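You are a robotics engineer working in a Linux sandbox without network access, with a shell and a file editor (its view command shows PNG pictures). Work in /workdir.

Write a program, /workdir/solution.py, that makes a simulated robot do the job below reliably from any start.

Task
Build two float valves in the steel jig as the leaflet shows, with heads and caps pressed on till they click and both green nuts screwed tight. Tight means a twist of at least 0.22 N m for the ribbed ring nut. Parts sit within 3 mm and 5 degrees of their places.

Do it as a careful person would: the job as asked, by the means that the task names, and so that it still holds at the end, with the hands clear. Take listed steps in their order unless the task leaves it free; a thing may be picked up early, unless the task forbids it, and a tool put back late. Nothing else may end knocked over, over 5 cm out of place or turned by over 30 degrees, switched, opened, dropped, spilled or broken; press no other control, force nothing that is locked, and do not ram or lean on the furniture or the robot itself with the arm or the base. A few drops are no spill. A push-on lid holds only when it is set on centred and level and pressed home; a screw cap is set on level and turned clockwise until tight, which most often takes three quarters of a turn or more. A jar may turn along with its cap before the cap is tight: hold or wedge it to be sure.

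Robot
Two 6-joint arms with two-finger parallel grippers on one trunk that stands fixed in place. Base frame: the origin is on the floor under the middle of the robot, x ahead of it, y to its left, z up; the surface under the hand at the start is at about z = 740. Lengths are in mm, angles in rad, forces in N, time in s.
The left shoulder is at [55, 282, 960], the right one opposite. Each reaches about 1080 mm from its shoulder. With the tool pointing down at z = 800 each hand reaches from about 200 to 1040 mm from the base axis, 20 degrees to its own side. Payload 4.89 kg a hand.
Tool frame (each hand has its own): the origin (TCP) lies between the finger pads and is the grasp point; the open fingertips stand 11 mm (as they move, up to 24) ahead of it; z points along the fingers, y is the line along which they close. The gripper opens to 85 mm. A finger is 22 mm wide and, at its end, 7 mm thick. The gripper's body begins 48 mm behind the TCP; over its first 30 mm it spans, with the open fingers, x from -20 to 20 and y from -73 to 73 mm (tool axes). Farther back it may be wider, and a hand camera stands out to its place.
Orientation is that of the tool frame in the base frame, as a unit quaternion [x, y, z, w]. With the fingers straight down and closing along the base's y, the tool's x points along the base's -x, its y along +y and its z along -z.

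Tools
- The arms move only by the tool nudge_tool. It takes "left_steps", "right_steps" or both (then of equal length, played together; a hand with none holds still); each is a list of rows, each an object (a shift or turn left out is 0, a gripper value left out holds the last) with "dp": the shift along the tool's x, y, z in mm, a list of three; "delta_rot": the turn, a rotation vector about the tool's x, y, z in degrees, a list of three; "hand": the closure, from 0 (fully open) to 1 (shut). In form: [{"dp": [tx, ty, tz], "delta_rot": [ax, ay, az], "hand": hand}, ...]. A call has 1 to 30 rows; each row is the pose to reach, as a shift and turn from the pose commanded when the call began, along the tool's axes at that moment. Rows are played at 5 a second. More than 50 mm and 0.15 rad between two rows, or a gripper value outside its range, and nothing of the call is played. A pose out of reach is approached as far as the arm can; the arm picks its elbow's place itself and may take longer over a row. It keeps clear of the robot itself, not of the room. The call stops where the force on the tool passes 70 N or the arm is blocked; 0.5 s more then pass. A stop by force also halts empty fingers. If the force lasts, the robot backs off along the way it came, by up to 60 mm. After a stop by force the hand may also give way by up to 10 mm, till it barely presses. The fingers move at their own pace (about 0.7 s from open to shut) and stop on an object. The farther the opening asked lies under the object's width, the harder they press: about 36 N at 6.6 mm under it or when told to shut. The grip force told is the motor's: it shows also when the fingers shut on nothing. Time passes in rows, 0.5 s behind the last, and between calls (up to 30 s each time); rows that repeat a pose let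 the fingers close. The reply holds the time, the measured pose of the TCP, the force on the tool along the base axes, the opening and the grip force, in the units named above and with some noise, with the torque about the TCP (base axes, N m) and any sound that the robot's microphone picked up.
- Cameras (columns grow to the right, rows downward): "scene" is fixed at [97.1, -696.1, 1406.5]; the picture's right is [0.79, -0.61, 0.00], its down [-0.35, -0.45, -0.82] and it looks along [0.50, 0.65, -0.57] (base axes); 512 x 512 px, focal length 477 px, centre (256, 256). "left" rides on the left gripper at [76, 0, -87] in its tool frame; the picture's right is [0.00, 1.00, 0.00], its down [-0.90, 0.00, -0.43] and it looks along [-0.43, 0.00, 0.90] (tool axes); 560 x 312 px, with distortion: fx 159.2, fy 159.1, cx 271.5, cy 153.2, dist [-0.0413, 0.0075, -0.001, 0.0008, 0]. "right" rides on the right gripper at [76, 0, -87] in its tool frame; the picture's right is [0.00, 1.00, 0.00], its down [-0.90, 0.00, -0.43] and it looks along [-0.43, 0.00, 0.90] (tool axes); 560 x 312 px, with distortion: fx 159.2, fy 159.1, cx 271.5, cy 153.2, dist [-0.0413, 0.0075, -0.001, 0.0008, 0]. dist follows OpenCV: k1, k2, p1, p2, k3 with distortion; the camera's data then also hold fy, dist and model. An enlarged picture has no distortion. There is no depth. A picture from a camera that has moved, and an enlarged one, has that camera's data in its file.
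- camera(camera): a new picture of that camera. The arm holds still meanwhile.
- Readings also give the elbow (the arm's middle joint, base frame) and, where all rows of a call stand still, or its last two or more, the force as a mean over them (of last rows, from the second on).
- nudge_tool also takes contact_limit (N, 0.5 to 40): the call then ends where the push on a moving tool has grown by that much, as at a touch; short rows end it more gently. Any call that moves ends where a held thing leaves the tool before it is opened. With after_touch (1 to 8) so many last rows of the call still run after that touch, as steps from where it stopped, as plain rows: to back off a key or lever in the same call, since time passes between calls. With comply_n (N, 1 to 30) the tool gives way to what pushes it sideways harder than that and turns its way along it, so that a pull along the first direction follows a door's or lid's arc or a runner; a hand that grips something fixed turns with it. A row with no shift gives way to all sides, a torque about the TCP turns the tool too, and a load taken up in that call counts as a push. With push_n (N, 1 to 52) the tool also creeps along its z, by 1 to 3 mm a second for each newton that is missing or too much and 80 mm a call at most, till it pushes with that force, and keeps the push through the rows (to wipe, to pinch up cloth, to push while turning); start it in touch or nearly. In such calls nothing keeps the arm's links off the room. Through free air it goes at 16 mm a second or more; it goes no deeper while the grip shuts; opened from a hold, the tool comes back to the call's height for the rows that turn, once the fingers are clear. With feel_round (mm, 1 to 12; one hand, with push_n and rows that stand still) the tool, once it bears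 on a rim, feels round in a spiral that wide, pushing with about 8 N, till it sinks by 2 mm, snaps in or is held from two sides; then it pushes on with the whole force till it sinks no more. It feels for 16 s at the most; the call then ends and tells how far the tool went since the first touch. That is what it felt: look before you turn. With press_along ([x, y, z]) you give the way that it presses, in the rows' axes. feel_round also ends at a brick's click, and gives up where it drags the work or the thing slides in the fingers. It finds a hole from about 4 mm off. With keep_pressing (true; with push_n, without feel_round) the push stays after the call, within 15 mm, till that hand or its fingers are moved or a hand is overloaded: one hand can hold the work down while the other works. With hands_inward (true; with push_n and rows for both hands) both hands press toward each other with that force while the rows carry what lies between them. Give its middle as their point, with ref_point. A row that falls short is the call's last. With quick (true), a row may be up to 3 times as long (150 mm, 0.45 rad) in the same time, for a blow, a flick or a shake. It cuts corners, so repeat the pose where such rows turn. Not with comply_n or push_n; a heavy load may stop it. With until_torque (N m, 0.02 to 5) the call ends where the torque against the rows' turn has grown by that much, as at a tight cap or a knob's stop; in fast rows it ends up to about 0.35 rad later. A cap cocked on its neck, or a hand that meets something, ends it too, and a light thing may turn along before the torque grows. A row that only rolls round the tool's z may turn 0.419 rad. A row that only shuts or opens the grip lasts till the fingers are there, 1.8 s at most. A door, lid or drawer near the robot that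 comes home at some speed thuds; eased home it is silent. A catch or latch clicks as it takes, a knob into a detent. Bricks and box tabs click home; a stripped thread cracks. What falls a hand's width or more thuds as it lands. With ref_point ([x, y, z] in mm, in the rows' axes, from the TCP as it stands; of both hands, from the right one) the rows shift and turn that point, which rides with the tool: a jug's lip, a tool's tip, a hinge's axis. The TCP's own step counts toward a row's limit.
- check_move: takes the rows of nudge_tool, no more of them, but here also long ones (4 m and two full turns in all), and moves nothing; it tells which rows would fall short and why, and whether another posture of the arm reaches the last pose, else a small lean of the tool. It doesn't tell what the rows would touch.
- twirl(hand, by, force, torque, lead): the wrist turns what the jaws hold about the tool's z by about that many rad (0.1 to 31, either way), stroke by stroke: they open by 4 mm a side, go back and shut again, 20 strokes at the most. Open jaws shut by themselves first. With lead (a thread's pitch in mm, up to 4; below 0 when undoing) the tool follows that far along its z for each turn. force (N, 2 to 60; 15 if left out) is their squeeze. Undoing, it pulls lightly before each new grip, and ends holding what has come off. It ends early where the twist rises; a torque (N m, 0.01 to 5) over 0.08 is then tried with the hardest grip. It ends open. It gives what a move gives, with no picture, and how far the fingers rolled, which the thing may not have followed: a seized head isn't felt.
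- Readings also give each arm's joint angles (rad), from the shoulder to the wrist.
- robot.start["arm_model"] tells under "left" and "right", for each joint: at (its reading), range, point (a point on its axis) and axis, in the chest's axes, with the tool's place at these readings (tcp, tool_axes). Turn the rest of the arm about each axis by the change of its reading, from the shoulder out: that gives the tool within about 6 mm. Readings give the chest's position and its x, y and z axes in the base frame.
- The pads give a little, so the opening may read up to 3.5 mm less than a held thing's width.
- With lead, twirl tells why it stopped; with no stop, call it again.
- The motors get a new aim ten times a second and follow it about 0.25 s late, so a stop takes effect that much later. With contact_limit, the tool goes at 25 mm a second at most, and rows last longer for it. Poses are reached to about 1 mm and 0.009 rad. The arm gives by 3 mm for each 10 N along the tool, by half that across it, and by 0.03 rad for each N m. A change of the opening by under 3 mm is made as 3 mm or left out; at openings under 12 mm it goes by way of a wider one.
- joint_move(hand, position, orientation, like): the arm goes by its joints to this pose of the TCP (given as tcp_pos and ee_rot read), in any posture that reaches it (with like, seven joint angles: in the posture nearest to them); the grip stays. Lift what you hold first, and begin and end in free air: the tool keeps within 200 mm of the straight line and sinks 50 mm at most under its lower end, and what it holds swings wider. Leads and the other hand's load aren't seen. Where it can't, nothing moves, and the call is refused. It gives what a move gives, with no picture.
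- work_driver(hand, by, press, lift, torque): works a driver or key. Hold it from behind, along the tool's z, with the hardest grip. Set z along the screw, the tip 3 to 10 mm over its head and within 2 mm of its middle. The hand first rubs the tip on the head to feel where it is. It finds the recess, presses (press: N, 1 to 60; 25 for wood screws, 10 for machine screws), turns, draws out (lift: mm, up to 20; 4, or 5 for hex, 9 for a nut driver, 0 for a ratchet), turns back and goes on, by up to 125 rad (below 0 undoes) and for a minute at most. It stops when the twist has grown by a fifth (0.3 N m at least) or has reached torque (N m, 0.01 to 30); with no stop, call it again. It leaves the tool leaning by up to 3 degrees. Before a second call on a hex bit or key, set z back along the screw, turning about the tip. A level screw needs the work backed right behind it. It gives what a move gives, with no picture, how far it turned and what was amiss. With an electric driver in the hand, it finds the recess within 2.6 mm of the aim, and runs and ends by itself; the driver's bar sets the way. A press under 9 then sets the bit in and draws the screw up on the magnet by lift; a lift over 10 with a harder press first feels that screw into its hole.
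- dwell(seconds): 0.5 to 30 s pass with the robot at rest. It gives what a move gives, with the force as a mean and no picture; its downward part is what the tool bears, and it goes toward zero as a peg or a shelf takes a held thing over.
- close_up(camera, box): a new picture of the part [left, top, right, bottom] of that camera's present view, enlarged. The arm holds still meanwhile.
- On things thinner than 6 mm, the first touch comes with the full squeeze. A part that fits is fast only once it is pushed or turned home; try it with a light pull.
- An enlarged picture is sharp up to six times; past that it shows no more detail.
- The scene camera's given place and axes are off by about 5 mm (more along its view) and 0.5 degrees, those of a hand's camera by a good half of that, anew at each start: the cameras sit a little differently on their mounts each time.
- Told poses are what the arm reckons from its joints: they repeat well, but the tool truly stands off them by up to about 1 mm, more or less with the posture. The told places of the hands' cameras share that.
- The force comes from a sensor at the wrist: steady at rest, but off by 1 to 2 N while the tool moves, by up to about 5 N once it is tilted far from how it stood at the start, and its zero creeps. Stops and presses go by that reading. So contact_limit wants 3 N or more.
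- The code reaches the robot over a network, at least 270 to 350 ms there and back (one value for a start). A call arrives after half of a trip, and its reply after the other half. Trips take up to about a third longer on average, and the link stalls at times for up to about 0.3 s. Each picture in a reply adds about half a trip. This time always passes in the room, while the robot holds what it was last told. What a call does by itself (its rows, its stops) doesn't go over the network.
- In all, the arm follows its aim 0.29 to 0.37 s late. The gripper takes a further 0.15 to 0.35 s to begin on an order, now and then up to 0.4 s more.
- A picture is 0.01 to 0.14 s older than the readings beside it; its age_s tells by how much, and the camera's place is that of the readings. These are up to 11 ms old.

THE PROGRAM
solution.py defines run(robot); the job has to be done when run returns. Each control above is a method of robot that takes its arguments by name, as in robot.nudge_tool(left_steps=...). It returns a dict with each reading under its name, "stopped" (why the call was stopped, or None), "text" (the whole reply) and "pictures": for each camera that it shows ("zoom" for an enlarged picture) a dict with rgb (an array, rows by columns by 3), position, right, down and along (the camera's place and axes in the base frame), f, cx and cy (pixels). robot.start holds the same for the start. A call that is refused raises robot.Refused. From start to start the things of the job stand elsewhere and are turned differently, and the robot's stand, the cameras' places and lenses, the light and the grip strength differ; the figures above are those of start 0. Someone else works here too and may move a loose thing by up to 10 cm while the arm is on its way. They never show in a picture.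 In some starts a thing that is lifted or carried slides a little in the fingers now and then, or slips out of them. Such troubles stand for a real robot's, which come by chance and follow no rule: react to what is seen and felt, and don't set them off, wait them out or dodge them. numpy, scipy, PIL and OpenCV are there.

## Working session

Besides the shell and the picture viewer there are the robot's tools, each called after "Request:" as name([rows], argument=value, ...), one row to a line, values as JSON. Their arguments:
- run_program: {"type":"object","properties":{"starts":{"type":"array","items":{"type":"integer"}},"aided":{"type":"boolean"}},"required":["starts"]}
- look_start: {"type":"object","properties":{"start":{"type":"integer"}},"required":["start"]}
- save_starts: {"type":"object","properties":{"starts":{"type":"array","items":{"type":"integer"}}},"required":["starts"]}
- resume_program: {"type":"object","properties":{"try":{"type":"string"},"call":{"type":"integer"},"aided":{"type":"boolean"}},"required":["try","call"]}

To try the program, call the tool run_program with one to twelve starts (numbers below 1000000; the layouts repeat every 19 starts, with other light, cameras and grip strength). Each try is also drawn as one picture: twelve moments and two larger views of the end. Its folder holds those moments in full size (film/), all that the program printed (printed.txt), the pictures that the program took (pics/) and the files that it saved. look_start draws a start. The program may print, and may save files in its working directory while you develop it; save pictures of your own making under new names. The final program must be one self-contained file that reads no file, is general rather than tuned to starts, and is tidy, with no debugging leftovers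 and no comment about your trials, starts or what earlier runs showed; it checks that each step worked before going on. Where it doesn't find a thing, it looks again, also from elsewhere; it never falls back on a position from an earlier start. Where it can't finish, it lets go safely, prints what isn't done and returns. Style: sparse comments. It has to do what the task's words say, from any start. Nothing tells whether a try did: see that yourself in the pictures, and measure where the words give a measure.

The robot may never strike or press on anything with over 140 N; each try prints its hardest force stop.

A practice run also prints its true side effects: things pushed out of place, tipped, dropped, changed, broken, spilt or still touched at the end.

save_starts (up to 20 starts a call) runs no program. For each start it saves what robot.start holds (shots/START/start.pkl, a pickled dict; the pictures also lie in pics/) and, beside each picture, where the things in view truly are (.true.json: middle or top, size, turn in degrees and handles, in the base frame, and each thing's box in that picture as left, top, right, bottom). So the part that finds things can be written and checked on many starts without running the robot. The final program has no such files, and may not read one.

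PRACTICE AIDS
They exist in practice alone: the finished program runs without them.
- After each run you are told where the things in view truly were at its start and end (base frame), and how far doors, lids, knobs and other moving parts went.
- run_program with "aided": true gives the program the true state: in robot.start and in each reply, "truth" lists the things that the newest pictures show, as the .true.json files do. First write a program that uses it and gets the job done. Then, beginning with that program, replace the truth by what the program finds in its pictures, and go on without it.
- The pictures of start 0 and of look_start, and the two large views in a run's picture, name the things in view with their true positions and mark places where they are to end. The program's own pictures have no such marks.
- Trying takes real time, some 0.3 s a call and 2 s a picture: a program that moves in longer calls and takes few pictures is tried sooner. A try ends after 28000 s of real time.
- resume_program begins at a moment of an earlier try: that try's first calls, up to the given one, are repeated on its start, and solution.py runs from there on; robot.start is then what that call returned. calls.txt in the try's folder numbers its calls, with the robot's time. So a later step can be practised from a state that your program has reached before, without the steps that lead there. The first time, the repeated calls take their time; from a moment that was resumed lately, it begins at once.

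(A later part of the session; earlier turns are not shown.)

```bash
cd /workdir && cat src/60_job.py
```

```text
STEREO = [(-20, 45, 0), (-20, -45, 0), (0, 0, 0), (25, 35, -10), (25, -35, -10), (0, 0, -40)]
UPRIGHT = (1.5, 1.5, 0.2, 0.3, 0.3, 2)


def retreat(hand):
    """How far a hand draws back to be clear of the part that it lets go."""
    return hand.grip.depth + hand.held.shape.radius + 25


class Picker(Bench):
    """Picks parts up, and passes them between the hands till one holds them by the top."""

    def __init__(self, robot):
        super().__init__(robot)
        self.failed, self.attempt = [], 0

    def best_grip(self, hand, thing, room=None):
        def extra(grip, pose):
            cost = sum(40 for R in self.failed if norm(pose.R - R) < 0.8)
            if thing.shape is HEAD and grip.kind == "top":
                cost += 0.004 * wrap(yaw_of(grip.pose.R) - 90) ** 2
            return cost
        return (room or self.room(hand, thing)).best_grip(thing, extra)

    @contextmanager
    def avoiding(self, pose):
        """Makes grips like this pose dearer if there is no way to it."""
        try:
            yield
        except OutOfReach:
            self.failed.append(pose.R)
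            raise

    def grip_on(self, hand, thing):
        grip = self.best_grip(hand, thing)[0]
        if grip is None:
            raise Lost(f"there is no way to grip the {thing.shape.name}", thing.middle)
        return grip

    def locate(self, hand, thing):
        """Measures a part from near by, on the bench or in the other hand, and returns the views."""
        grip = self.best_grip(hand, thing)[0]
        if grip:
            above, opening = (thing.pose @ grip.pose).back(approach(thing, grip) + 10), grip.opening
        else:
            above, opening = Pose(thing.middle + Z * (thing.shape.size + 80), DOWN), 60
        with self.avoiding(above):
            views, others = self.look_round(hand, thing, above, STEREO, 3, opening), self.near(hand, thing)
        if thing in self.loose:
            seen = find_again(thing, views, others)
        else:
            seen = fit(slide(thing.copy(), views, level_shifts(3.6), others), views, others, 2.5, (3, 3, 3, 3, 3, 4))
        note_fit("locate", seen, views, others)
        if min(seen.support, seen.latest) > 0.42:
            thing.pose = seen.pose
        elif thing in self.loose:
            self.forget(thing)
            raise Lost(f"the {thing.shape.name} has gone from its place", thing.middle)
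        return views

    def take(self, hand, thing):
        """Looks at a part and closes the fingers on it."""
        views = self.locate(hand, thing)
        grip = self.grip_on(hand, thing)
        goal = thing.pose @ grip.pose
        note("grip", hand.side, thing.shape.name, grip.kind, grip.depth, grip.opening, goal.p, yaw_of(goal.R), angle(goal.axis, -Z))
        above = goal.back(approach(thing, grip))
        with self.avoiding(above):
            self.travel(hand, above, grip.opening)
        hand.settle(above)
        try:
            if hand.feel(goal, 8, 10) and norm(hand.pose.p - goal.p) > 3.5:
                self.failed.append(goal.R)
                raise Lost(f"the fingers met something at the {thing.shape.name}", thing.middle)
            views, others = views + [hand.look(thing.middle, min(2 * thing.shape.size + 20, 110))], self.near(hand, thing)
            fit(thing, views, others, reach=1.5, freedom=(1, 1, 1, 1, 1, 2))
            note_fit("take", thing, views, others)
            if thing.latest < 0.25 and thing in self.loose:
                self.loose.remove(thing)
                raise Lost(f"the {thing.shape.name} has gone from between the fingers", thing.middle)
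            if not hand.close_on(grip.width):
                self.failed.append(goal.R)
                raise Lost(f"the fingers didn't close on the {thing.shape.name}", thing.middle)
        except Lost:
            note("opening", hand.opening)
            hand.jaws(grip.opening)
            hand.move(above, step=20)
            raise
        hand.held, hand.grip, hand.width = Thing(thing.shape, squared(hand.pose.inv() @ thing.pose, grip)), grip, hand.opening

    def lift(self, hand):
        """Draws a part straight back till it is free."""
        room = self.room(hand)
        goals = [hand.aim.back(by) for by in range(45, 200, 15)]
        hand.move(next((goal for goal in goals if room.gap(goal, hand.opening, hand.held) > 8), goals[0]), step=15)

    def fetch(self, shape):
        """Picks up the handiest loose part of a shape, but first one that is perched on a valve."""
        if not any(thing.shape is shape for thing in self.loose):
            self.survey()
        options = []
        for thing in [thing for thing in self.loose if thing.shape is shape]:
            near, perched = self.hand_at(thing.middle), any(valve.is_under(thing) for valve in self.valves)
            for hand, more in ((near, 0), (self.other(near), 50)):
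                options.append((not perched, self.best_grip(hand, thing)[1] + more, hand, thing))
                if options[-1][1] < np.inf:
                    break
        if not options:
            raise Trouble(f"no {shape.name} was found")
        _, _, hand, thing = min(options, key=lambda option: option[:2])
        self.park(self.other(hand))
        self.take(hand, thing)
        self.loose.remove(thing)
        self.lift(hand)
        return hand

    def feel_hold(self, hand):
        """Finds how the part lies in the fingers now; it may have slid."""
        load = hand.load
        views = [hand.look(load.middle, 2 * load.shape.size + 25)]
        slide(load, views, np.outer(np.arange(-2, 14.1, 0.7), -Z))
        fit(load, views, reach=2.5, freedom=(0.6, 0.3, 4, 0.5, 2, 2), frame=hand.pose.R)
        note_fit("hold", load, views, [])
        note("in hand", hand.held.pose.p, (hand.pose.inv() @ load.pose).p, angle(load.pose.axis, hand.load.pose.axis))
        if load.support > 0.3:
            hand.held.pose = hand.pose.inv() @ load.pose

    def offer(self, giver):
        """The pose in which one hand shows its part so that the other can take it from above."""
        taker, room, held = self.other(giver), self.room(giver), giver.held
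        turns = [turn(Z, -giver.sign * yaw) @ turn(Y, pitch - 90) @ DOWN @ turn(Z, roll)
                 for yaw in (25, 45, 5, 65) for pitch in (0, 15, 30, -15) for roll in (0, 180, 90, -90)]
        tilts = np.array([angle(R @ held.pose.axis, Z) for R in turns]).round(-1)
        best, least = None, np.inf
        for i in np.argsort(tilts, kind="stable"):
            for x, y, z in ((-125, 0, 130), (-125, 50, 160), (-150, 0, 190)):
                pose = Pose(self.jig.p + [x, -giver.sign * y, z], turns[i])
                if least < 50 + 1.2 * tilts[i]:
                    continue
                q, back = (giver.chain.posture(pose.back(by)) for by in (0, retreat(giver) + 10))
                if q is None or back is None or room.arm_gap(back) < 0:
                    continue
                if min(room.gap(pose, giver.opening, held), room.arm_gap(q)) > 12:
                    shown = Room(taker, self.things() + [Thing(giver.body.shape, pose)], giver.chain.balls(q))
                    cost = self.best_grip(taker, Thing(held.shape, pose @ held.pose), shown)[1]
                    best, least = (pose, cost) if cost < least else (best, least)
                    break
        if best is None:
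            raise Trouble(f"the {held.shape.name} can't be handed over")
        return best

    def hand_over(self, giver):
        taker = self.other(giver)
        self.park(taker)
        self.travel(giver, self.offer(giver))
        self.feel_hold(giver)
        thing = giver.load
        try:
            self.take(taker, thing)
        except Lost as trouble:
            raise Trouble(str(trouble)) from None
        clear = giver.aim.back(retreat(giver))
        giver.release(giver.grip.opening)
        giver.move(clear, step=15)

    def hold_by_top(self, shape):
        for _ in range(6):
            hand = next((hand for hand in self.hands if hand.held), None) or self.fetch(shape)
            if hand.grip.kind == "top":
                self.park(self.other(hand))
                return hand
            if hand.grip.kind in ("side", "bottom"):
                self.hand_over(hand)
            else:
                self.set_down(hand)
        raise Trouble(f"the {shape.name} can't be turned upright")

    def set_down(self, hand):
        """Lays the held part on a free spot of the bench."""
        self.park(self.other(hand))
        room, axis = self.room(hand), DOWN @ hand.held.pose.axis
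        R = swing(axis, {"top": Z, "slant": Z, "bottom": -Z}.get(hand.grip.kind, unit(axis * [1, 1, 0]))) @ DOWN
        for x, y in product((-180, -230), (150, 260, 40, 370)):
            low = Pose(self.jig.p + [x, hand.sign * y, 0], R)
            low = low.shifted(Z * (TABLE - lowest(low, hand.opening, hand.held)))
            if room.gap(low, 85, hand.held) > 20 and self.try_travel(hand, low.shifted(Z * 30)):
                hand.feel(low.shifted(-Z * 3), 5)
                self.loose.append(hand.load)
                hand.release(hand.grip.opening)
                hand.move(hand.aim.back(60), step=15)
                return
        raise OutOfReach(f"there is no room to lay the {hand.held.shape.name} down")


# The height of each part's lower end in the finished valve, and the part that it goes onto.
SEATS = {TUBE: (757, SOCKET), COLLAR: (806, TUBE), GUARD: (830, TUBE), FLOAT: (833.5, TUBE), FILTER: (895, TUBE),
         HEAD: (909, TUBE), DIAPHRAGM: (952, HEAD), INSERT: (956, HEAD), NUT: (952, INSERT), CAP: (970.5, INSERT)}
# How far over its seat a part may come to rest before it is turned or pressed home.
SHORT = {TUBE: 10, HEAD: 14, NUT: 9, CAP: 13}
NECK, TIGHT = 917, 0.35


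class Job(Picker):
    """Builds the valves, step by step."""

    def spout_error(self, head):
        return wrap(head.yaw - heading(-self.jig.R[:, 1]))

    def upright(self, hand, point, yaw):
        """The tool's pose that stands the held part on a point."""
        R = swing(down(yaw) @ hand.held.pose.axis, Z) @ down(yaw)
        return Pose(point - R @ hand.held.pose.p, R)

    def choose_valve(self, hand):
        """The nearest valve that lacks the held part, and the tool's turn over it."""
        shape, room = hand.held.shape, self.room(hand)
        wish = -self.spout_error(Thing(HEAD, Pose([0, 0, 0], DOWN) @ hand.held.pose)) if shape is HEAD else 0
        for valve in self.valves[::hand.sign]:
            for yaw in sorted(np.r_[wish, -120:121:30], key=lambda yaw: abs(wrap(yaw - wish))) if shape not in valve.parts else ():
                high, low = (self.upright(hand, valve.top + Z * z, yaw) for z in (25, 3))
                postures = [hand.chain.posture(pose) for pose in (high, low)]
                if all(q is not None and room.arm_gap(q) > 5 for q in postures) and room.gap(low, hand.grip.opening) > 3:
                    return valve, yaw
        raise OutOfReach(f"the {hand.side} hand can't bring the {shape.name} to its valve")

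    def aim_at(self, hand, valve, yaw):
        """Measures the held part and its mate, and stops just over the valve."""
        mate = valve.parts[SEATS[hand.held.shape][1]]
        end = Thing(CAP, Pose(mate.top - Z * 12))
        shifts = [(-45, 25, 0), (-45, -25, 0), (-10, 50, 0), (-10, -50, 0), (0, 0, 0)]
        above = self.upright(hand, valve.top + Z * 25, yaw)
        for first, reach in ((0, 2.5), (2, 6)):
            views = self.look_round(hand, end if mate.shape is TUBE else mate, above, shifts[first:], 2)
            others = self.near(hand, mate)
            seen = fit(mate.copy(), views, others, reach, UPRIGHT)
            note_fit("mate", seen, views, others)
            note("mate", mate.top, seen.top)
            if seen.support > 0.35:
                break
        else:
            raise Trouble(f"the {mate.shape.name} of the {valve.name} valve isn't at its place")
        mate.pose = seen.pose
        self.feel_hold(hand)
        hover = self.upright(hand, np.r_[mate.top[:2], valve.top[2] + 5], yaw)
        self.travel(hand, hover.shifted(Z * 15))
        hand.move(hover, step=15)
        hand.settle(hover)

    def set_on(self, hand, valve, yaw):
        """Lowers the held part onto a valve, as far as it goes lightly or the fingers can go."""
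        shape, room = hand.held.shape, self.room(hand)
        for attempt in range(3):
            self.aim_at(hand, valve, yaw)
            hover, seat = hand.aim, SEATS[shape][0]
            drop = next(z for z in np.arange(-2, 99.0)
                        if room.gap(hover.shifted(Z * (seat + z - hand.load.pose.p[2])), hand.width + 4) > 1.2 or z > 90)
            goal = hover.shifted(Z * (seat + drop - hand.load.pose.p[2]))
            enough = seat + max(SHORT.get(shape, 0), drop + 3, 2.5)
            hand.feel(goal, 10, 4)
            if hand.load.pose.p[2] > enough and attempt:
                hand.play([hand.aim] * 2, push_n=8, feel_round=4)
                hand.feel(Pose([*hand.aim.p[:2], goal.p[2]], hand.aim.R), 10, 4)
            note("set on", shape.name, valve.name, "bottom", hand.load.pose.p, "seat", seat, "drop", drop, hand.force)
            if hand.load.pose.p[2] <= enough and (shape is not TUBE or self.find_flats(hand)):
                return
            hand.move(Pose([*hand.aim.p[:2], hover.p[2] + 15], hand.aim.R), step=15)
        raise Trouble(f"the {shape.name} doesn't go onto the {valve.name} valve")

    def find_flats(self, hand):
        """Turns the tube under a light push till its hexagon sinks into the socket."""
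        for _ in range(3):
            if hand.load.pose.p[2] > SEATS[TUBE][0] + 2.5:
                free = hand.force[2]
                hand.play([hand.aim.shifted(-Z * 2.5)] * 3)
                for _ in range(14):
                    note("flats", hand.load.pose.p[2], hand.force[2] - free)
                    if hand.force[2] - free < 3:
                        break
                    hand.play([hand.aim.turned(turn(Z, 5), hand.load.top)] * 2)
                else:
                    return False
                hand.feel(hand.aim.shifted(-Z * 10), 8, 2)
        return hand.load.pose.p[2] <= SEATS[TUBE][0] + 2.5

    def off_centre(self, valve, thing, views):
        """How far the filter lies beside the middle of the tube's end; the head would catch on its flange."""
        tube, seated = valve.parts[TUBE].copy(), thing.stood_on([*thing.middle[:2], SEATS[FILTER][0]])
        others = [part for part in valve.parts.values() if part.shape is not TUBE]
        fit(tube, views, others + [seated], 2.5, UPRIGHT)
        guesses = [seated.stood_on([*tube.top[:2] + [ahead, 0], SEATS[FILTER][0]]) for ahead in (-0.8, 0, 0.8)]
        seated = max((fit(guess, views, others + [tube], 1.5, UPRIGHT) for guess in guesses), key=lambda seen: seen.support)
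        note_fit("centre", seated, views, others + [tube])
        note("off centre", (seated.middle - tube.top)[:2] * 100, tube.support, seated.support)
        return (seated.middle - tube.top) * [1, 1, 0]

    def centre(self, hand, valve):
        """Shifts the held filter to the middle of the tube."""
        for enough in (*np.linspace(0.3, 0.6, 9), np.inf):
            hand.feel(hand.aim.shifted(-Z * 6), 5, 1.5)
            off = self.off_centre(valve, hand.load, [hand.look(valve.top, 50)])
            note("   at", hand.pose.p * 10)
            if norm(off) < enough:
                return
            hand.move(hand.aim.shifted(Z * 2.5 - off))

    def press(self, hand, valve):
        """Presses the held part till it clicks, at need once more with the shut fingertips."""
        top = hand.load.top
        clicked = hand.press_till_click()
        self.let_go(hand, valve)
        if not clicked:
            hand.move(Pose(top + Z * (tip_ahead(0) + 6), hand.aim.R), opening=0, step=5)
            hand.feel(hand.aim.shifted(-Z * 20), 5, 2)
            clicked = hand.press_till_click()
            hand.move(hand.aim.shifted(Z * 60), step=15)
        return clicked

    def screw(self, hand, valve):
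        """Screws the nut tight while the other hand keeps the head from turning; undoes it if it jams."""
        helper, head = self.other(hand), valve.parts[HEAD]
        hold = Pose([*head.top[:2], 926] - 7 * self.jig.R[:, 1], self.jig.R @ turn(Y, -80) @ DOWN).back(9.6)
        rolled, tight = 0, False
        self.travel(helper, hold.back(70), 70)
        helper.settle(hold.back(70))
        if not helper.feel(hold, 8, 10) and helper.close_on(56):
            hand.held = None
            while not tight and rolled < 40:
                by, tight = hand.twirl(12, TIGHT)
                rolled += max(by, 1)
                note("twirl", by, tight, hand.pose.p, hand.torque * 100, helper.opening)
            tight = tight and rolled > 11
            if not tight:
                hand.twirl(-min(rolled + 4, 25), 1)
        helper.jaws(70)
        helper.move(hold.back(70), step=15)
        self.park(helper)
        self.let_go(hand, valve)
        return tight

    def let_go(self, hand, valve):
        """Opens as widely as there is room for, since even one pad can drag a part along, and rises."""
        room, width = self.room(hand), hand.grip.width
        least = min(room.gap(hand.pose, width + 4) - 0.3, 1.5)
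        opening = next(width + more for more in (13, 10, 7, 4) if room.gap(hand.pose, width + more) > least)
        hand.release(max(hand.opening, opening))
        note("let go", hand.side, hand.pose.p, hand.opening - width, hand.force)
        hand.move(Pose([*hand.aim.p[:2], max(valve.top[2] + 50, hand.aim.p[2] + 45)], hand.aim.R), step=15)

    def fasten(self, hand, valve):
        """Makes the part fast in its own way, lets go of it and tells whether it holds."""
        if hand.held.shape in (HEAD, CAP):
            return self.press(hand, valve)
        if hand.held.shape is NUT:
            return self.screw(hand, valve)
        if hand.held.shape is FILTER:
            self.centre(hand, valve)
        self.let_go(hand, valve)
        return True

    def inspect(self, hand, valve, thing):
        """Looks for a loose part on a valve, moves it to where it is seen and tells whether that is its seat."""
        seat, mate = SEATS[thing.shape][0], valve.parts[SEATS[thing.shape][1]]
        above = Pose([*mate.top[:2], max(valve.top[2], thing.top[2]) + 55], DOWN)
        rises, views = np.outer(np.arange(0, max(thing.pose.p[2] - seat, 0) + 6), Z), []
        for shifts in (STEREO, STEREO[2:]):
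            seated = thing.stood_on([*mate.top[:2], seat])
            views += self.look_round(hand, seated, above, shifts, 2, 60)
            others = [other for other in self.near(hand, seated) if other is not thing]
            free = fit(slide(seated.copy(), views, rises, others), views, others, 4, (3, 3, 4, 8, 8, 20))
            fit(seated, views, others, reach=2.5, freedom=(2, 2, 0.15, 0.3, 0.3, 10))
            note_fit("inspect", seated, views, others)
            note("inspect", thing.shape.name, valve.name, seated.pose.p - [*mate.top[:2], seat], seated.support, "free", free.middle - seated.middle, free.tilt, free.support)
            if seated.support > max(0.35, free.support - 0.1) and norm(seated.top[:2] - mate.top[:2]) < 3.5:
                thing.pose = seated.stood_on([*seated.top[:2], seat]).pose
                return thing.shape is not FILTER or norm(self.off_centre(valve, thing, views)) < 0.68 or self.attempt > 2
        if free.support < 0.4:
            self.loose.remove(thing)
            raise Lost(f"the {thing.shape.name} isn't on the {valve.name} valve", valve.top)
        thing.pose = free.pose
        return False

    def read_head(self, hand, valve):
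        """Measures how far a valve's spout is turned from its way, and where the top of the valve is."""
        head, summit, views = valve.parts[HEAD], valve.parts.get(CAP, valve.parts[HEAD]), []
        for yaw in (90, 0, -90):
            above = Pose([*head.top[:2], valve.top[2] + 45], down(yaw))
            views += self.look_round(hand, head, above, [(15, 35, 0), (15, -35, 0)] + STEREO, 2, 62)
            others = self.near(hand, head)
            turns = [Thing(HEAD, Pose(head.pose.p, turn(Z, roll))) for roll in np.arange(0, 360, 4)]
            scores = np.array([plainness(guess, views, others, 0.45) for guess in turns])
            seen = fit(turns[scores.argmax()], views, others, reach=1.5, freedom=(1, 1, 0.3, 0.3, 0.3, 10))
            rival = scores[np.abs(wrap(4 * (np.arange(90) - scores.argmax()))) > 15].max()
            note_fit("spout", seen, views, others)
            note("spout", valve.name, self.spout_error(seen), "lead", scores.max() - rival)
            if scores.max() > rival + 10:
                head.pose = seen.stood_on([*seen.top[:2], SEATS[HEAD][0]]).pose
                seen = fit(summit.copy(), views, self.near(hand, summit), 2.5, (2, 2, 0.3, 2, 2, 3))
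                return self.spout_error(head), seen.top
        raise Trouble(f"the spout of the {valve.name} valve isn't seen")

    def true_up(self, valve):
        """Grips a valve's head from above and turns it till it stands upright, its spout to the right as in the leaflet."""
        hand, knob = self.hand_at(valve.top), valve.parts.get(NUT, valve.parts[HEAD])
        grip = hand.grip = grips(knob.shape)[0]
        neck = np.r_[valve.parts[SOCKET].top[:2], NECK]
        self.park(self.other(hand))
        for enough in np.linspace(1.2, 2.4, 7):
            error, top = self.read_head(hand, valve)
            point, lean = np.r_[valve.parts[HEAD].top[:2], knob.pose.p[2] + grip.pose.p[2]], angle(top - neck, Z)
            note("true up", valve.name, error, "lean", lean, (top - neck)[:2])
            if abs(error) > 1.8:
                start, goal, torque = Pose(point, down(error / 2)), Pose(point, down(-error / 2)), 0.2
            elif lean > enough:
                start = Pose(point, down(wrap(heading(top - neck) - 90, 180)))
                goal, torque = start.turned(turn(np.cross(top - neck, Z), min(lean, 4) + 0.8), neck), 0.5
            else:
                return
            self.travel(hand, start.back(50), grip.opening)
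            hand.settle(start.back(50))
            if not hand.feel(start, 8, 10) and hand.close_on(grip.width):
                rows = hand.route([goal], 10, 4)[0]
                hand.play(rows + rows[-1:] * 2, until_torque=torque)
                note("swivel", error, hand.torque * 100, hand.force)
            self.let_go(hand, valve)
        if CAP in valve.parts:
            valve.doubts.append("its head doesn't stay upright with the spout to the right")

    def add(self, shape):
        """Adds one part to a valve that lacks it."""
        hand = self.hold_by_top(shape)
        valve, yaw = self.choose_valve(hand)
        hand.sounds.clear()
        try:
            self.set_on(hand, valve, yaw)
            thing = hand.load
            fast = self.fasten(hand, valve)
        except Slipped as slip:
            if not valve.is_under(slip.thing):
                raise
            thing, fast = slip.thing, shape not in SHORT
            self.let_go(hand, valve)
        self.loose.append(thing)
        seated = self.inspect(hand, valve, thing)
        if seated and not fast and shape in (HEAD, CAP):
            valve.doubts.append(f"its {shape.name} was pressed on but didn't click")
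        elif not fast or not seated and shape not in (HEAD, NUT, CAP):
            raise Trouble(f"the {shape.name} doesn't sit right on the {valve.name} valve")
        self.loose.remove(thing)
        valve.parts[shape] = thing
        self.failed.clear()

    def persist(self, step, *arguments):
        """Does a step; after a trouble it looks round or takes a new hold, and tries again."""
        trouble = None
        for self.attempt in range(8):
            note_state(self)
            try:
                for hand in self.hands:
                    if hand.held and self.attempt and self.attempt % 2 == 0:
                        self.set_down(hand)
                if isinstance(trouble, Lost):
                    self.search(trouble.place)
                return step(*arguments)
            except Trouble as error:
                note("TROUBLE", error)
                trouble = error
        raise trouble

    def build(self):
        if not self.jig:
            self.learn_jig()
            self.persist(self.survey)
        for shape in PARTS:
            while not all(shape in valve.parts for valve in self.valves):
                self.persist(self.add, shape)
            if shape in (HEAD, CAP):
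                for valve in self.valves:
                    self.persist(self.true_up, valve)

    def clear_away(self):
        for hand in self.hands:
            if hand.held:
                self.set_down(hand)
        for hand in self.hands:
            self.park(hand)


def run(robot):
    job = Job(robot)
    try:
        job.build()
    except Trouble as trouble:
        print(f"The job isn't done: {trouble}.")
    for valve in job.valves:
        faults = valve.doubts + [f"it lacks the {shape.name}" for shape in PARTS if shape not in valve.parts]
        print(f"The {valve.name} valve " + (f"isn't done: {'; '.join(faults)}." if faults else "has all its parts."))
    try:
        if job.valves:
            job.persist(job.clear_away)
    except Trouble as trouble:
        print(f"The hands aren't clear: {trouble}.")
```

```bash
cd /workdir && cat src/40_hand.py src/55_bench.py
```

```text
def roll_between(start, goal):
    return heading((swing(start.axis, goal.axis) @ start.R).T @ goal.R[:, 0])


def between(start, goal, roll, step, step_angle):
    lean = rotvec(swing(start.axis, goal.axis))
    total = np.hypot(np.degrees(norm(lean)), roll)
    n = int(np.ceil(max(norm(goal.p - start.p) / step, total / step_angle, 1e-6)))
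    return [Pose(start.p + (goal.p - start.p) * t, spin(lean * t) @ start.R @ turn(Z, roll * t))
            for t in np.arange(1, n + 1) / n]


class Chain:
    """The arm's kinematics, from the model that the robot tells."""
    JOINTS = [0, 1, 3, 4, 5, 6]
    RADIUS = 62

    def __init__(self, start, side):
        model = start["arm_model"][side]
        chest = Pose(start["chest position"], np.array(start["chest axes"]).T)
        self.at = np.array(model["at"])[self.JOINTS]
        self.range = np.array(model["range"])[self.JOINTS]
        self.points = chest @ np.array(model["point"])[self.JOINTS]
        self.axes = unit(np.array(model["axis"])[self.JOINTS] @ chest.R.T)
        self.tool = chest @ Pose(model["tcp"], np.array(model["tool_axes"]).T)

    def forward(self, q):
        link, points, axes = Pose([0, 0, 0]), [], []
        for point, axis, change in zip(self.points, self.axes, q - self.at):
            points.append(link @ point)
            axes.append(link.R @ axis)
            R = spin(axis * change)
            link = link @ Pose(point - R @ point, R)
        return link @ self.tool, np.array(points), np.array(axes)

    def balls(self, q):
        """Centres of balls that cover the forearm and the wrist."""
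        tool, points, _ = self.forward(q)
        corners = [*points[2:5], tool.back(242).p, tool.back(190).p]
        return np.vstack([corners[1:4], *(line(a, b, 50) for a, b in zip(corners, corners[1:]))])

    def solve(self, goal, q):
        for _ in range(25):
            tool, points, axes = self.forward(q)
            miss = np.r_[goal.p - tool.p, 200 * cv2.Rodrigues(goal.R @ tool.R.T)[0].ravel()]
            if norm(miss) < 1:
                return q
            J = np.vstack([np.cross(axes, tool.p - points).T, 200 * axes.T])
            step = np.linalg.solve(J.T @ J + 50 * np.eye(6), J.T @ miss)
            q = q + step * min(1, 0.4 / np.abs(step).max())
        return None

    def allows(self, q):
        inside = (q > self.range[:, 0] + 0.06).all() and (q < self.range[:, 1] - 0.06).all()
        return inside and abs(np.sin(q[4])) > 0.2 and 0.25 < q[2] < 2.75

    def follow(self, start, goal, q):
        """Joint angles at the goal and the roll (degrees) that gets there within the limits."""
        roll = roll_between(start, goal)
        for pose in between(start, goal, roll, 120, 25)[:-1] + [goal]:
            q = self.solve(pose, q)
            if q is None or not self.allows(np.r_[q[:5], 0]):
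                return None
        for extra in (0, 2 * np.pi, -2 * np.pi):
            end = q + np.r_[np.zeros(5), extra * np.sign(self.axes[5] @ self.tool.axis)]
            if self.allows(end):
                return end, roll + np.degrees(extra)
        return None

    def posture(self, goal):
        """Joint angles for a pose, or None if it is out of reach."""
        way = self.follow(self.tool, goal, self.at)
        return way and way[0]


class Hand:
    def __init__(self, robot, side):
        self.robot, self.side = robot, side
        self.sign = 1 if side == "left" else -1
        self.chain = Chain(robot.start, side)
        self.lens = {key: robot.start["pictures"][side][key] for key in ("position", "f", "cx", "cy", "dist")}
        self.mount, self.balance = MOUNT, np.ones(3)
        self.bias = self.shift = np.zeros(3)
        self.held = self.grip = self.width = None
        self.sounds = []
        self.read(robot.start)
        self.bias = self.lens["position"] - self.pose @ MOUNT.p
        self.aim = self.pose = self.pose.shifted(self.bias)

    def align(self, by):
        """Shifts this hand's idea of the base frame."""
        self.shift, self.bias = self.shift + by, self.bias + by
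        self.aim, self.pose = self.aim.shifted(by), self.pose.shifted(by)

    @property
    def load(self):
        return Thing(self.held.shape, self.pose @ self.held.pose)

    @property
    def body(self):
        return Thing(gripper(round(self.opening)), self.pose)

    def read(self, reply):
        def get(name):
            return np.array(reply[f"{self.side}_{name}"], float)
        self.pose = Pose(get("tcp_pos") + self.bias, Rotation.from_quat(get("ee_rot")).as_matrix())
        self.q = get("joint angles")[Chain.JOINTS]
        self.opening, self.squeeze = float(get("opening")), float(get("gripper_force"))
        self.force, self.torque = get("wrist_force"), get("wrist_torque")
        self.sounds += [reply["heard"]] if reply.get("heard") else []
        note_reply(self, reply)
        return reply

    def call(self, control, **arguments):
        try:
            return getattr(self.robot, control)(**arguments)
        except self.robot.Refused as refusal:
            raise Trouble(f"the robot refused {control}: {refusal}") from None

    def steps(self, poses, opening=None):
        closure = {} if opening is None else {"hand": float(np.clip(1 - opening / 85, 0, 1))}
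        rows, turned = [], np.zeros(3)
        for row in (self.aim.inv() @ pose for pose in poses):
            short = np.degrees(rotvec(row.R))
            turned = min(short, short - 360 * unit(short), key=lambda vector: norm(vector - turned))
            rows.append({"dp": row.p.tolist(), "delta_rot": turned.tolist(), **closure})
        return {self.side + "_steps": rows}

    def play(self, poses, opening=None, **options):
        """Plays rows and tells why they were stopped."""
        stopped = self.read(self.call("nudge_tool", **self.steps(poses, opening), **options))["stopped"]
        self.aim = poses[-1]
        off = self.aim.inv() @ self.pose
        astray = (norm(off.p) > 5 or norm(rotvec(off.R)) > 0.04) and norm(self.force) < 8
        if stopped or astray or "push_n" in options:
            note_short(self, off, stopped)
            self.aim = self.pose
        self.check_hold()
        return stopped

    def route(self, goals, step, step_angle=8):
        """The poses on the way through the goals, leg by leg."""
        legs, at, q = [], self.aim, self.q
        for goal in goals:
            way = self.chain.follow(at, goal, q)
            if way is None:
                raise OutOfReach(f"the {self.side} arm can't reach {goal.p.round()}")
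            q, roll = way
            rolls_only = norm(goal.p - at.p) < 1e-6 and angle(at.axis, goal.axis) < 1e-3
            legs.append(between(at, goal, roll, step, 2 * step_angle if rolls_only else step_angle))
            at = goal
        return legs

    def reaches(self, goal):
        return self.chain.follow(self.aim, goal, self.q) is not None

    def approves(self, goals):
        """Whether the robot itself finds a way in reach and clear of its own body."""
        poses = [pose for leg in self.route(goals, 90, 20) for pose in leg]
        text = self.call("check_move", **self.steps(poses[:30]))["text"]
        note_check(self, text)
        return "fall short" not in text

    def move(self, *goals, opening=None, step=45):
        poses = [pose for leg in self.route(goals, step) for pose in leg + leg[-1:]]
        poses += poses[-1:]
        while poses:
            n = next((i for i, pose in enumerate(poses[:30]) if norm(rotvec(self.aim.R.T @ pose.R)) > 2.7), 30)
            start, part, poses = self.aim, poses[:n], poses[n:]
            stopped = self.play(part, opening)
            pressed = not stopped and norm(self.force) > 14
            if stopped or pressed or norm(self.pose.p - part[-1].p) > 12:
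                note("    BLOCKED", self.side, self.pose.p, part[-1].p, self.force, self.torque)
                if pressed:
                    self.play([*part[::-1], start][:5])
                raise Lost(f"the {self.side} arm met something on its way", part[-1].p)

    def settle(self, goal):
        """Goes to a pose in free air, to within the joints' stiction."""
        for _ in range(4):
            off = goal.inv() @ self.pose
            if norm(off.p[:2]) < 0.45 and abs(off.p[2]) < 0.8 and norm(rotvec(off.R)) < 0.005:
                break
            self.aim = self.pose
            self.move(goal, step=15)
        self.aim = self.pose

    def feel(self, goal, limit, step=5):
        """Goes slowly toward a pose; tells whether a touch ended the move."""
        poses = self.route([goal], step)[0]
        return any(self.play(poses[i:i + 30], contact_limit=limit) for i in range(0, len(poses), 30))

    def press_till_click(self):
        """Presses down harder step by step, rocks a held part that sticks, and tells whether it clicked."""
        start, free = self.aim, self.force[2]
        for depth in np.arange(1.5, 32, 1.5):
            if "snap" in self.sounds or self.force[2] - free > 40:
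                break
            self.play([start.shifted(-Z * depth)] * 2)
            note("   press", depth, self.pose.p, self.force)
        eased = self.aim.shifted(Z * min(9, depth))
        for around in range(0, 720, 60):
            if self.held and "snap" not in self.sounds:
                self.play([eased.turned(turn(turn(Z, around) @ X, 3), self.load.middle)] * 2)
                note("   rock", around, self.pose.p, self.force)
        self.play([Pose([*start.p[:2], self.pose.p[2]], start.R)] * 2)
        return "snap" in self.sounds

    def jaws(self, opening):
        self.play([self.aim] * 2, opening)

    def close_on(self, width):
        """Tells whether the fingers have met something of that width."""
        self.jaws(max(width - 12, 0))
        return abs(self.opening - width + 0.7) < 3 and self.squeeze > 5

    def release(self, opening):
        self.held = self.width = None
        self.jaws(opening)

    def check_hold(self):
        if self.held and (self.squeeze < 5 or self.opening < self.width - 5):
            lost, self.held, self.width = self.load, None, None
            raise Slipped(lost)

    def twirl(self, by, torque):
        """Screws what the jaws hold; tells how far they rolled and whether the torque was reached."""
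        reply = self.read(self.call("twirl", hand=self.side, by=by, force=25, torque=torque, lead=np.sign(by) * 2.0))
        self.aim = self.pose
        return abs(reply["fingers rolled"]), "torque asked" in (reply["stopped"] or "")

    def snap(self, box):
        picture = self.call("close_up", camera=self.side, box=[int(v) for v in box])["pictures"]["zoom"]
        return View(picture, self)

    def look(self, point, size):
        """An enlarged picture that shows about `size` mm round a point."""
        lens = self.lens
        x, y, depth = (self.pose @ self.mount).inv() @ point
        depth = max(depth, 30)
        r2 = min((x * x + y * y) / depth ** 2, 3)
        f = lens["f"] * (1 + lens["dist"][0] * r2 + lens["dist"][1] * r2 ** 2) / depth
        half = np.clip(size / 2 * f * np.sqrt(1 + r2), 26, 150)
        u = np.clip(lens["cx"] + f * x, half, 560 - half)
        v = np.clip(lens["cy"] + f * y, half, 312 - half)
        return self.snap([u - half, v - half, u + half, v + half])


# How far ahead of the jig and to each side of it the cameras look, and the rating that a find needs.
SURVEYS = [((-60, 80, 220), (110, 270, 430), 0.73), ((-200, 0, 150), (0, 190, 350, 520), 0.62)]


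class Valve:
    def __init__(self, name, socket):
        self.name, self.parts, self.doubts = name, {SOCKET: socket}, []

    @property
    def top(self):
        """The point on the valve's axis at the height of its highest part."""
        return max((part.top for part in self.parts.values()), key=lambda point: point[2])

    def is_under(self, thing):
        return norm((thing.middle - self.top)[:2]) < 25 and thing.top[2] > JIG_TOP


class Bench:
    """Knows where things are, and moves the hands among them."""

    def __init__(self, robot):
        self.hands = [Hand(robot, "left"), Hand(robot, "right")]
        self.jig = self.leaflet = None
        self.fixed, self.loose, self.valves, self.vacant = [], [], [], []
        self.surveys = cycle(SURVEYS)

    def other(self, hand):
        return self.hands[hand is self.hands[0]]

    def hand_at(self, place):
        return self.hands[int(place[1] < self.jig.p[1])]

    def things(self):
        return self.fixed + self.loose + [part for valve in self.valves for part in valve.parts.values()]

    def near(self, hand, thing):
        """What may hide a thing from a hand's camera."""
        return thing.neighbours(self.things() + [self.other(hand).body])

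    def room(self, hand, but=None):
        other = self.other(hand)
        bodies = [other.body] + ([other.load] if other.held and not but else [])
        return Room(hand, [thing for thing in self.things() if thing is not but] + bodies, other.chain.balls(other.q))

    def home(self, hand):
        return Pose(self.jig.p + [-70, hand.sign * 330, 250], DOWN)

    def travel(self, hand, goal, opening=None):
        middle = self.jig.p + [-50, hand.sign * 150, 250]
        ways = self.room(hand).ways(goal, max(hand.opening, opening or 0), middle)
        goals = next(filter(hand.approves, islice(ways, 15)), None)
        if not goals:
            raise OutOfReach(f"the {hand.side} arm has no free way to {goal.p.round()}")
        note("way", hand.side, [g.p.round() for g in goals])
        hand.move(*goals, opening=opening)

    def try_travel(self, hand, goal, opening=None):
        if hand.chain.posture(goal) is None or self.room(hand).gap(goal, max(hand.opening, opening or 0), hand.held) < 8:
            return False
        try:
            self.travel(hand, goal, opening)
        except OutOfReach:
            return False
        return True

    def park(self, hand):
        """Brings a hand home; if it is hemmed in, the other one goes first."""
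        if norm(hand.aim.p - self.home(hand).p) > 20 and not self.try_travel(hand, self.home(hand)):
            for each in (self.other(hand), hand):
                self.travel(each, self.home(each))

    def look_round(self, hand, thing, pose, shifts, count, opening=None):
        """Views of a thing from the first few places round a pose that are free."""
        views = []
        for shift in shifts:
            if len(views) < count and self.try_travel(hand, pose @ Pose(shift), opening):
                views.append(hand.look(thing.middle, 2 * thing.shape.size + 30))
        if not views:
            raise OutOfReach(f"the {hand.side} hand can't get to look at the {thing.shape.name}")
        return views

    def learn_jig(self):
        """Finds the jig with each hand, and from it how the cameras sit."""
        for hand in self.hands[::-1]:
            other = self.other(hand)
            other.move(Pose([560, other.sign * 380, 1080], DOWN))
            for x, y in ((660, 0), (560, 0), (660, 150), (560, -150), (760, 100)):
                hand.move(Pose([x, hand.sign * (40 + y) - 35, 1060], DOWN))
                view = hand.snap([130, 20, 420, 180])
                hand.balance = view.white_balance()
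                jig = find_jig(view)
                if jig and self.calibrate(hand, jig):
                    break
            else:
                raise Trouble("the jig was not found")
        self.fixed = [Thing(PLATE, self.jig @ Pose([-60, 0, PLATE_TOP - JIG_TOP]))]
        self.valves = [Valve(hand.side, Thing(SOCKET, self.jig @ pose)) for hand, (_, pose) in zip(self.hands, SOCKETS.members)]

    def calibrate(self, hand, jig):
        views = []
        for R, aside, distance in ((DOWN, -70, 260), (DOWN, 240, 240), (turn(X, -25 * hand.sign) @ DOWN, 0, 200),
                                   (turn(Y, -25) @ DOWN, 0, 175), (down(90), 0, 150), (DOWN, 0, 150), (down(-90), 0, 150)):
            pose = Pose(jig.p + Y * hand.sign * aside, R).back(distance)
            if hand.reaches(pose):
                hand.move(pose)
                views += [hand.look(jig @ [0, y, 0], 80) for y in (60, -60)]
        hand.mount = MOUNT
        sockets = calibrate(hand, views, jig) if len(views) >= 6 else None
        note("calibrated", hand.side, len(views), sockets and (sockets.pose.p, sockets.support), hand.mount.p - MOUNT.p)
        if not sockets or sockets.support < 0.3:
            return False
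        self.jig = self.jig or Pose([*sockets.pose.p[:2], JIG_TOP], sockets.pose.R)
        hand.align(self.jig.p - sockets.pose.p)
        return True

    def sweep(self, hand, spots):
        """Wide views from above these spots; the hand leans to see those that it can't get over."""
        views = []
        self.park(self.other(hand))
        for x, y in spots:
            for lean, z in ((0, 1010), (0, 1050), (15, 1010), (30, 990), (40, 960)):
                if self.try_travel(hand, Pose([x - 5.5 * lean, y, z], turn(Y, -lean) @ DOWN), 85):
                    views.append(hand.snap([135, 22, 409, 175]))
                    break
        return views

    def survey(self):
        """Looks over the whole bench, each time from other places."""
        views, (rows, columns, rating) = [], next(self.surveys)
        for hand in self.hands:
            spots = [self.jig.p[:2] + [x, hand.sign * y] for i, x in enumerate(rows) for y in columns[::(-1) ** i]]
            views += self.sweep(hand, spots)
        low, high = self.jig.p[:2] + [min(rows) - 160, -max(columns) - 210], self.jig.p[:2] + [400, max(columns) + 210]
        low = np.r_[low, TABLE]
        first = self.leaflet is None
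        if first:
            self.leaflet = find_leaflet(views, low, high)
            if self.leaflet is None:
                raise Trouble("the leaflet was not found")
            self.fixed.insert(0, self.leaflet)
        self.update(views, low, high, rating)
        if first:
            self.fixed += find_holders(views, low, high, self.loose)

    def search(self, place):
        """Looks again at the bench round a place."""
        hand = self.hand_at(place)
        if hand.held:
            hand = self.other(hand)
        spots = [place[:2] + [x, y] for x, y in ((-60, -110), (-60, 110), (0, 0), (70, 110), (70, -110))]
        self.update(self.sweep(hand, spots), np.r_[place[:2] - 170, TABLE], place[:2] + 170)

    def missing(self):
        known = self.things() + [hand.held for hand in self.hands if hand.held]
        return [shape for shape in PARTS for _ in range(2 - sum(thing.shape is shape for thing in known))]

    def forget(self, thing):
        """Notes that a close look didn't show a loose part at its place."""
        self.loose.remove(thing)
        self.vacant.append(thing)

    def update(self, views, low, high, rating=0.73):
        """Forgets the loose parts in a box that are no longer there, and looks for all that are missing."""
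        def enough(thing):
            return rating + 0.1 * sum(old.shape is thing.shape and norm(old.middle - thing.middle) < 20 for old in self.vacant)
        for thing in list(self.loose):
            seen = [view for view in views_of_thing(thing, views) if view.shows(thing.middle, 10)]
            if len(seen) > 1 and (low[:2] < thing.middle[:2]).all() and (thing.middle[:2] < high).all():
                fit(thing, seen, thing.neighbours(self.things()), reach=2.5, freedom=(3, 3, 1, 5, 5, 5))
                if thing.support < 0.45:
                    note("gone", thing.shape.name, thing.middle, thing.support)
                    self.loose.remove(thing)
        if self.missing() and views:
            known = [thing for thing in self.things() if thing.shape not in HOLDERS]
            found = find_parts(self.missing(), views, low, high, known, enough)
            note("found", [(t.shape.name, t.middle.round(), round(t.tilt), round(t.support, 2)) for t in found])
            self.loose += found
```

```bash
cd /workdir && cat /tmp/exp.py; cat dev/build.py; cat dev/devlog.py; tail -30 runs/051_start111/log.txt | cut -c1-200; tail -8 runs/051_start111/calls.txt | cut -c1-200
```

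```text
def _build(self):
    valve = self.valves[0]; hand = self.hands[0]
    self.loose = [t for t in self.loose if t.shape is not HEAD or t.middle[1] > self.jig.p[1]]
    hand = self.hold_by_top(HEAD)
    self.valves = self.valves[::hand.sign]
    _, yaw = self.choose_valve(hand)
    self.valves = self.valves[::hand.sign]
    self.set_on(hand, valve, yaw)
    note('yaw', yaw, hand.side)
    note_state(self)
Job.build = _build
Job.clear_away = lambda self: None
"""python dev/build.py [final | RUN CALL]"""
import glob, pickle, re, sys
src = ''.join(open(f).read() for f in sorted(glob.glob('/workdir/src/*.py')))
if sys.argv[1:] == ['final']:
    src = ''.join(l for l in src.splitlines(True) if not re.match(r'\s*note(_\w+)?\(', l))
else:
    import os
    src += '\nDROPS, PROBE = %s, %s' % (os.environ.get('DROPS', 0), os.environ.get('PROBE', 0))
    src += '\nRESUME = %r\n' % ((pickle.dumps(pickle.load(open(f'/workdir/runs/{sys.argv[1]}/log.pkl', 'rb'))['states'][int(sys.argv[2])]), int(sys.argv[2])) if sys.argv[1:] else None,) + open('/workdir/dev/devlog.py').read()
compile(src, 'solution.py', 'exec')
open('/workdir/solution.py', 'w').write(src)


import pickle, sys, time, traceback, os
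np.set_printoptions(precision=1, suppress=True, linewidth=250, legacy='1.25')
_LOG = open('log.txt', 'w', buffering=1)
_FITS, _VIEWS, _N = [], [], dict(calls=0, clock=0)
_SHAPES = {s.name: s for s in (*PARTS, SOCKET)} | {'plate': PLATE, 'leaflet': LEAFLET, 'sockets': SOCKETS} | {f'holder{i}': s for i, s in enumerate(HOLDERS)}
def _pack(t):
    name = next((k for k, s in _SHAPES.items() if s is t.shape), None)
    return (name or 'gripper%d' % round(2 * t.shape.centres[0][1] - 7), t.pose.p, t.pose.R)
def _unpack(t):
    return Thing(_SHAPES[t[0]], Pose(t[1], t[2]))
def note(*words):
    print(f"[{_N['calls']} {_N['clock']:.0f}s]", *(round(float(w), 2) if isinstance(w, (float, np.floating)) else w for w in words), file=_LOG)
def note_view(view, picture):
    view.index = len(_VIEWS)
    _VIEWS.append(dict(call=_N['calls'], side=view.hand.side, opening=view.opening, shift=view.hand.shift, hand=view.hand,
                       pic={k: v for k, v in picture.items() if k != 'rgb'}))
def note_fit(tag, thing, views, others):
    note('  fit', len(_FITS), tag, thing.shape.name, thing.middle, 'tilt', thing.tilt, 'support', thing.support, 'latest', thing.latest)
    _FITS.append(dict(tag=tag, thing=_pack(thing), views=[v.index for v in views], others=[_pack(o) for o in others], support=thing.support))
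def note_reply(hand, reply):
    _N['clock'], _N['text'] = reply['clock'], reply.get('text', '')
    if reply.get('stopped') or reply.get('heard'):
        note('    reply', hand.side, hand.pose.p, 'F', hand.force, 'open', hand.opening, (reply['stopped'] or '')[:110], reply.get('heard') or '')
def note_check(hand, text):
    if 'every row' not in text:
        note('    CHECK', hand.side, text[:200])
def note_short(hand, off, stopped):
    if not stopped:
        note('    SHORT', hand.side, off.p, np.degrees(rotvec(off.R)), 'F', hand.force, 'q', hand.q * 10, '|', _N['text'].split('clock')[0][:400].replace('\n', ' '))
def note_state(job):
    hands = [dict(mount=(h.mount.p, h.mount.R), balance=h.balance, bias=h.bias, shift=h.shift, aim=(h.aim.p, h.aim.R), width=h.width,
                  held=h.held and _pack(h.held), grip=h.grip and tuple(h.grip._replace(pose=(h.grip.pose.p, h.grip.pose.R)))) for h in job.hands]
    state = dict(hands=hands, jig=(job.jig.p, job.jig.R), fixed=[_pack(t) for t in job.fixed], loose=[_pack(t) for t in job.loose],
                 valves=[(v.name, [_pack(t) for t in v.parts.values()]) for v in job.valves], start=_N['start'])
    note('STATE')
    _N.setdefault('states', {})[_N['calls']] = state
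class _Counted:
    def __init__(self, robot):
        self._robot, self.Refused, self.start = robot, robot.Refused, robot.start
    def __getattr__(self, name):
        def call(**kw):
            reply = getattr(self._robot, name)(**kw)
            _N['calls'] += 1
            return reply
        return call
def _restore(job, state):
    for h, s in zip(job.hands, state['hands']):
        h.mount, h.balance, h.bias, h.shift, h.width = Pose(*s['mount']), s['balance'], s['bias'], s['shift'], s['width']
        h.read(h.robot.start)
        h.aim = Pose(*s['aim'])
        h.held = s['held'] and _unpack(s['held'])
        h.grip = s['grip'] and Grip(*s['grip'])._replace(pose=Pose(*s['grip'][3]))
    job.jig, job.fixed, job.loose = Pose(*state['jig']), [_unpack(t) for t in state['fixed']], [_unpack(t) for t in state['loose']]
    job.leaflet = job.fixed[0]
    for name, parts in state['valves']:
        parts = [_unpack(t) for t in parts]
        job.valves.append(Valve(name, parts[0]))
        job.valves[-1].parts = {t.shape: t for t in parts}
if DROPS:
    _play, _tried = Hand.play, set()
    def _dropping(self, poses, opening=None, **options):
        names = [f.name for f in traceback.extract_stack()]
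        if self.held and self.held.shape not in _tried and 'aim_at' in names and 'travel' in names and len(poses) > 4:
            _tried.add(self.held.shape)
            rng = np.random.default_rng(int(abs(self.pose.p.sum()) * 1000))
            if rng.random() < DROPS:
                k = int(rng.integers(1, len(poses) - 2))
                steps = self.steps(poses[:k + 3])
                for row in steps[self.side + '_steps'][max(k - 2, 0):]:
                    row['hand'] = 1 - min(self.width + 14, 85) / 85
                self.read(self.call('nudge_tool', **steps))
                self.aim = self.pose
                note('TEST DROP', self.held.shape.name, poses[k].p, self.load.middle)
                self.squeeze = 0
                self.check_hold()
        return _play(self, poses, opening, **options)
    Hand.play = _dropping
if PROBE:
    _clear = Job.clear_away
    def _probe(self):
        Job.clear_away = _clear
        for valve in self.valves:
            if CAP not in valve.parts:
                continue
            hand = self.hand_at(valve.top); helper, head = self.other(hand), valve.parts[HEAD]
            self.park(helper)
            grip = hand.grip = grips(NUT)[0]
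            start = Pose(np.r_[head.top[:2], valve.parts[NUT].pose.p[2] + grip.pose.p[2]], DOWN)
            self.travel(hand, start.back(50), grip.opening); hand.settle(start.back(50)); hand.feel(start, 8, 10)
            hold = Pose([*head.top[:2], 926] - 7 * self.jig.R[:, 1], self.jig.R @ turn(Y, -80) @ DOWN).back(9.6)
            self.travel(helper, hold.back(70), 70); helper.settle(hold.back(70))
            if not helper.feel(hold, 8, 10) and helper.close_on(56) and hand.close_on(grip.width):
                base, t0, curve = hand.aim, hand.torque[2], []
                R0 = hand.pose.R
                for k in range(1, 16):
                    hand.play([Pose(base.p, base.R @ turn(Z, 0.7 * k))] * 3)
                    curve.append('%.1f:%.2f' % (np.degrees(rotvec(R0.T @ hand.pose.R))[2], hand.torque[2] - t0))
                    if abs(hand.torque[2] - t0) > 0.58:
                        break
                note('PROBE', valve.name, '%.2f' % t0, *curve)
            helper.jaws(70); helper.move(hold.back(70), step=15); self.park(helper); self.let_go(hand, valve)
        _clear(self)
    Job.clear_away = _probe
_run = run
def run(robot):
    robot = _Counted(robot)
    keys = ('arm_model', 'chest position', 'chest axes', 'pictures')
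    if RESUME:
        state = pickle.loads(RESUME[0])
        robot.start = dict(robot.start, **state['start'])
        _N['calls'] = RESUME[1]
        init = Job.__init__
        def restored(self, robot):
            init(self, robot)
            _restore(self, state)
        Job.__init__ = restored
    _N['start'] = {k: robot.start[k] for k in keys}
    _N['start']['pictures'] = {s: {k: v for k, v in p.items() if k != 'rgb'} for s, p in robot.start['pictures'].items()}
    t0, t1 = time.process_time(), time.time()
    try:
        _run(robot)
    except Exception as e:
        note(traceback.format_exc())
        print('ERR', repr(e))
    finally:
        import resource; note('END cpu', time.process_time() - t0, 'real', time.time() - t1, 'MB', resource.getrusage(resource.RUSAGE_SELF).ru_maxrss // 1024)
        for v in _VIEWS:
            hand = v.pop('hand')
            v.update(mount=(hand.mount.p, hand.mount.R), balance=hand.balance)
        pickle.dump(dict(fits=_FITS, views=_VIEWS, states=_N.get('states')), open('log.pkl', 'wb'))
[626 860s] way left [array([671.,  78., 850.])]
[629 863s] way left [array([628.,  82., 860.])]
[631 865s]   fit 0 locate head [668.2  75.  767.4] tilt 91.56 support 0.68 latest 0.68
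[631 865s] grip left head side 10 55 [674.1  79.6 778.7] 50.16 17.98
[632 865s] way left [array([691.,  88., 837.])]
[639 878s]   fit 1 take head [668.3  75.  767.3] tilt 91.44 support 0.67 latest 0.64
[642 883s] way left [array([687.,  86., 962.]), array([534., -89., 962.]), array([534., -89., 930.])]
[644 890s]   fit 2 hold head [546.5 -94.  922.2] tilt 0.66 support 0.44 latest 0.44
[644 890s] in hand [29.  -0.  20.7] [29.5 -0.2 20.8] 0.65
[645 890s] way right [array([ 595.,  -86., 1008.])]
[648 894s] way right [array([ 547.,  -93., 1008.])]
[651 896s] way right [array([ 506., -107., 1019.])]
[653 899s]   fit 3 locate head [548.1 -94.2 922.1] tilt 1.51 support 0.66 latest 0.63
[653 899s] grip right head top 8.84 53 [547.5 -93.3 961.5] 67.89 1.51
[654 899s] way right [array([547., -93., 998.])]
[661 910s]   fit 4 take head [548.1 -94.2 922.3] tilt 1.56 support 0.65 latest 0.6
[665 917s] way left [array([481., -24., 939.]), array([ 600.,  269., 1068.]), array([ 589.,  241., 1050.])]
[667 922s] way right [array([547., -93., 997.]), array([ 707.,  -46., 1029.])]
[670 928s] way right [array([ 670.,  -80., 1029.])]
[672 930s]   fit 5 mate tube [659.2 -29.1 842.1] tilt 0.09 support 0.73 latest 0.7
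[672 930s] mate [658.9 -29.3 927.1] [659.3 -29.2 927.1]
[673 930s]   fit 6 hold head [670.  -79.4 989.4] tilt 0.01 support 0.61 latest 0.61
[673 930s] in hand [ 0.2  0.  65.1] [ 0.7  0.5 65.5] 0.22
[674 930s] way right [array([ 659.,  -30., 1024.])]
[679 941s]     reply right [659.3 -29.7 978.8] F [-0.3 -0.3  1.3] open 40.0 stopped in row 10 (right hand): the force on the tool changed by as much as was asked; the commanded pose now  
[679 941s] set on head left bottom [659.4 -29.  913.3] seat 909 drop -2.0 [-0.3 -0.3  1.3]
[679 941s] yaw -47.79 right
[679 941s] STATE
[679 941s] STATE
[679 941s] END cpu 5.96 real 63.38 MB 117
672 930.5 s close_up
673 931.0 s close_up
674 931.5 s check_move
675 933.2 s nudge_tool
676 934.9 s nudge_tool
677 936.5 s nudge_tool
678 938.0 s nudge_tool
679 941.1 s nudge_tool
```

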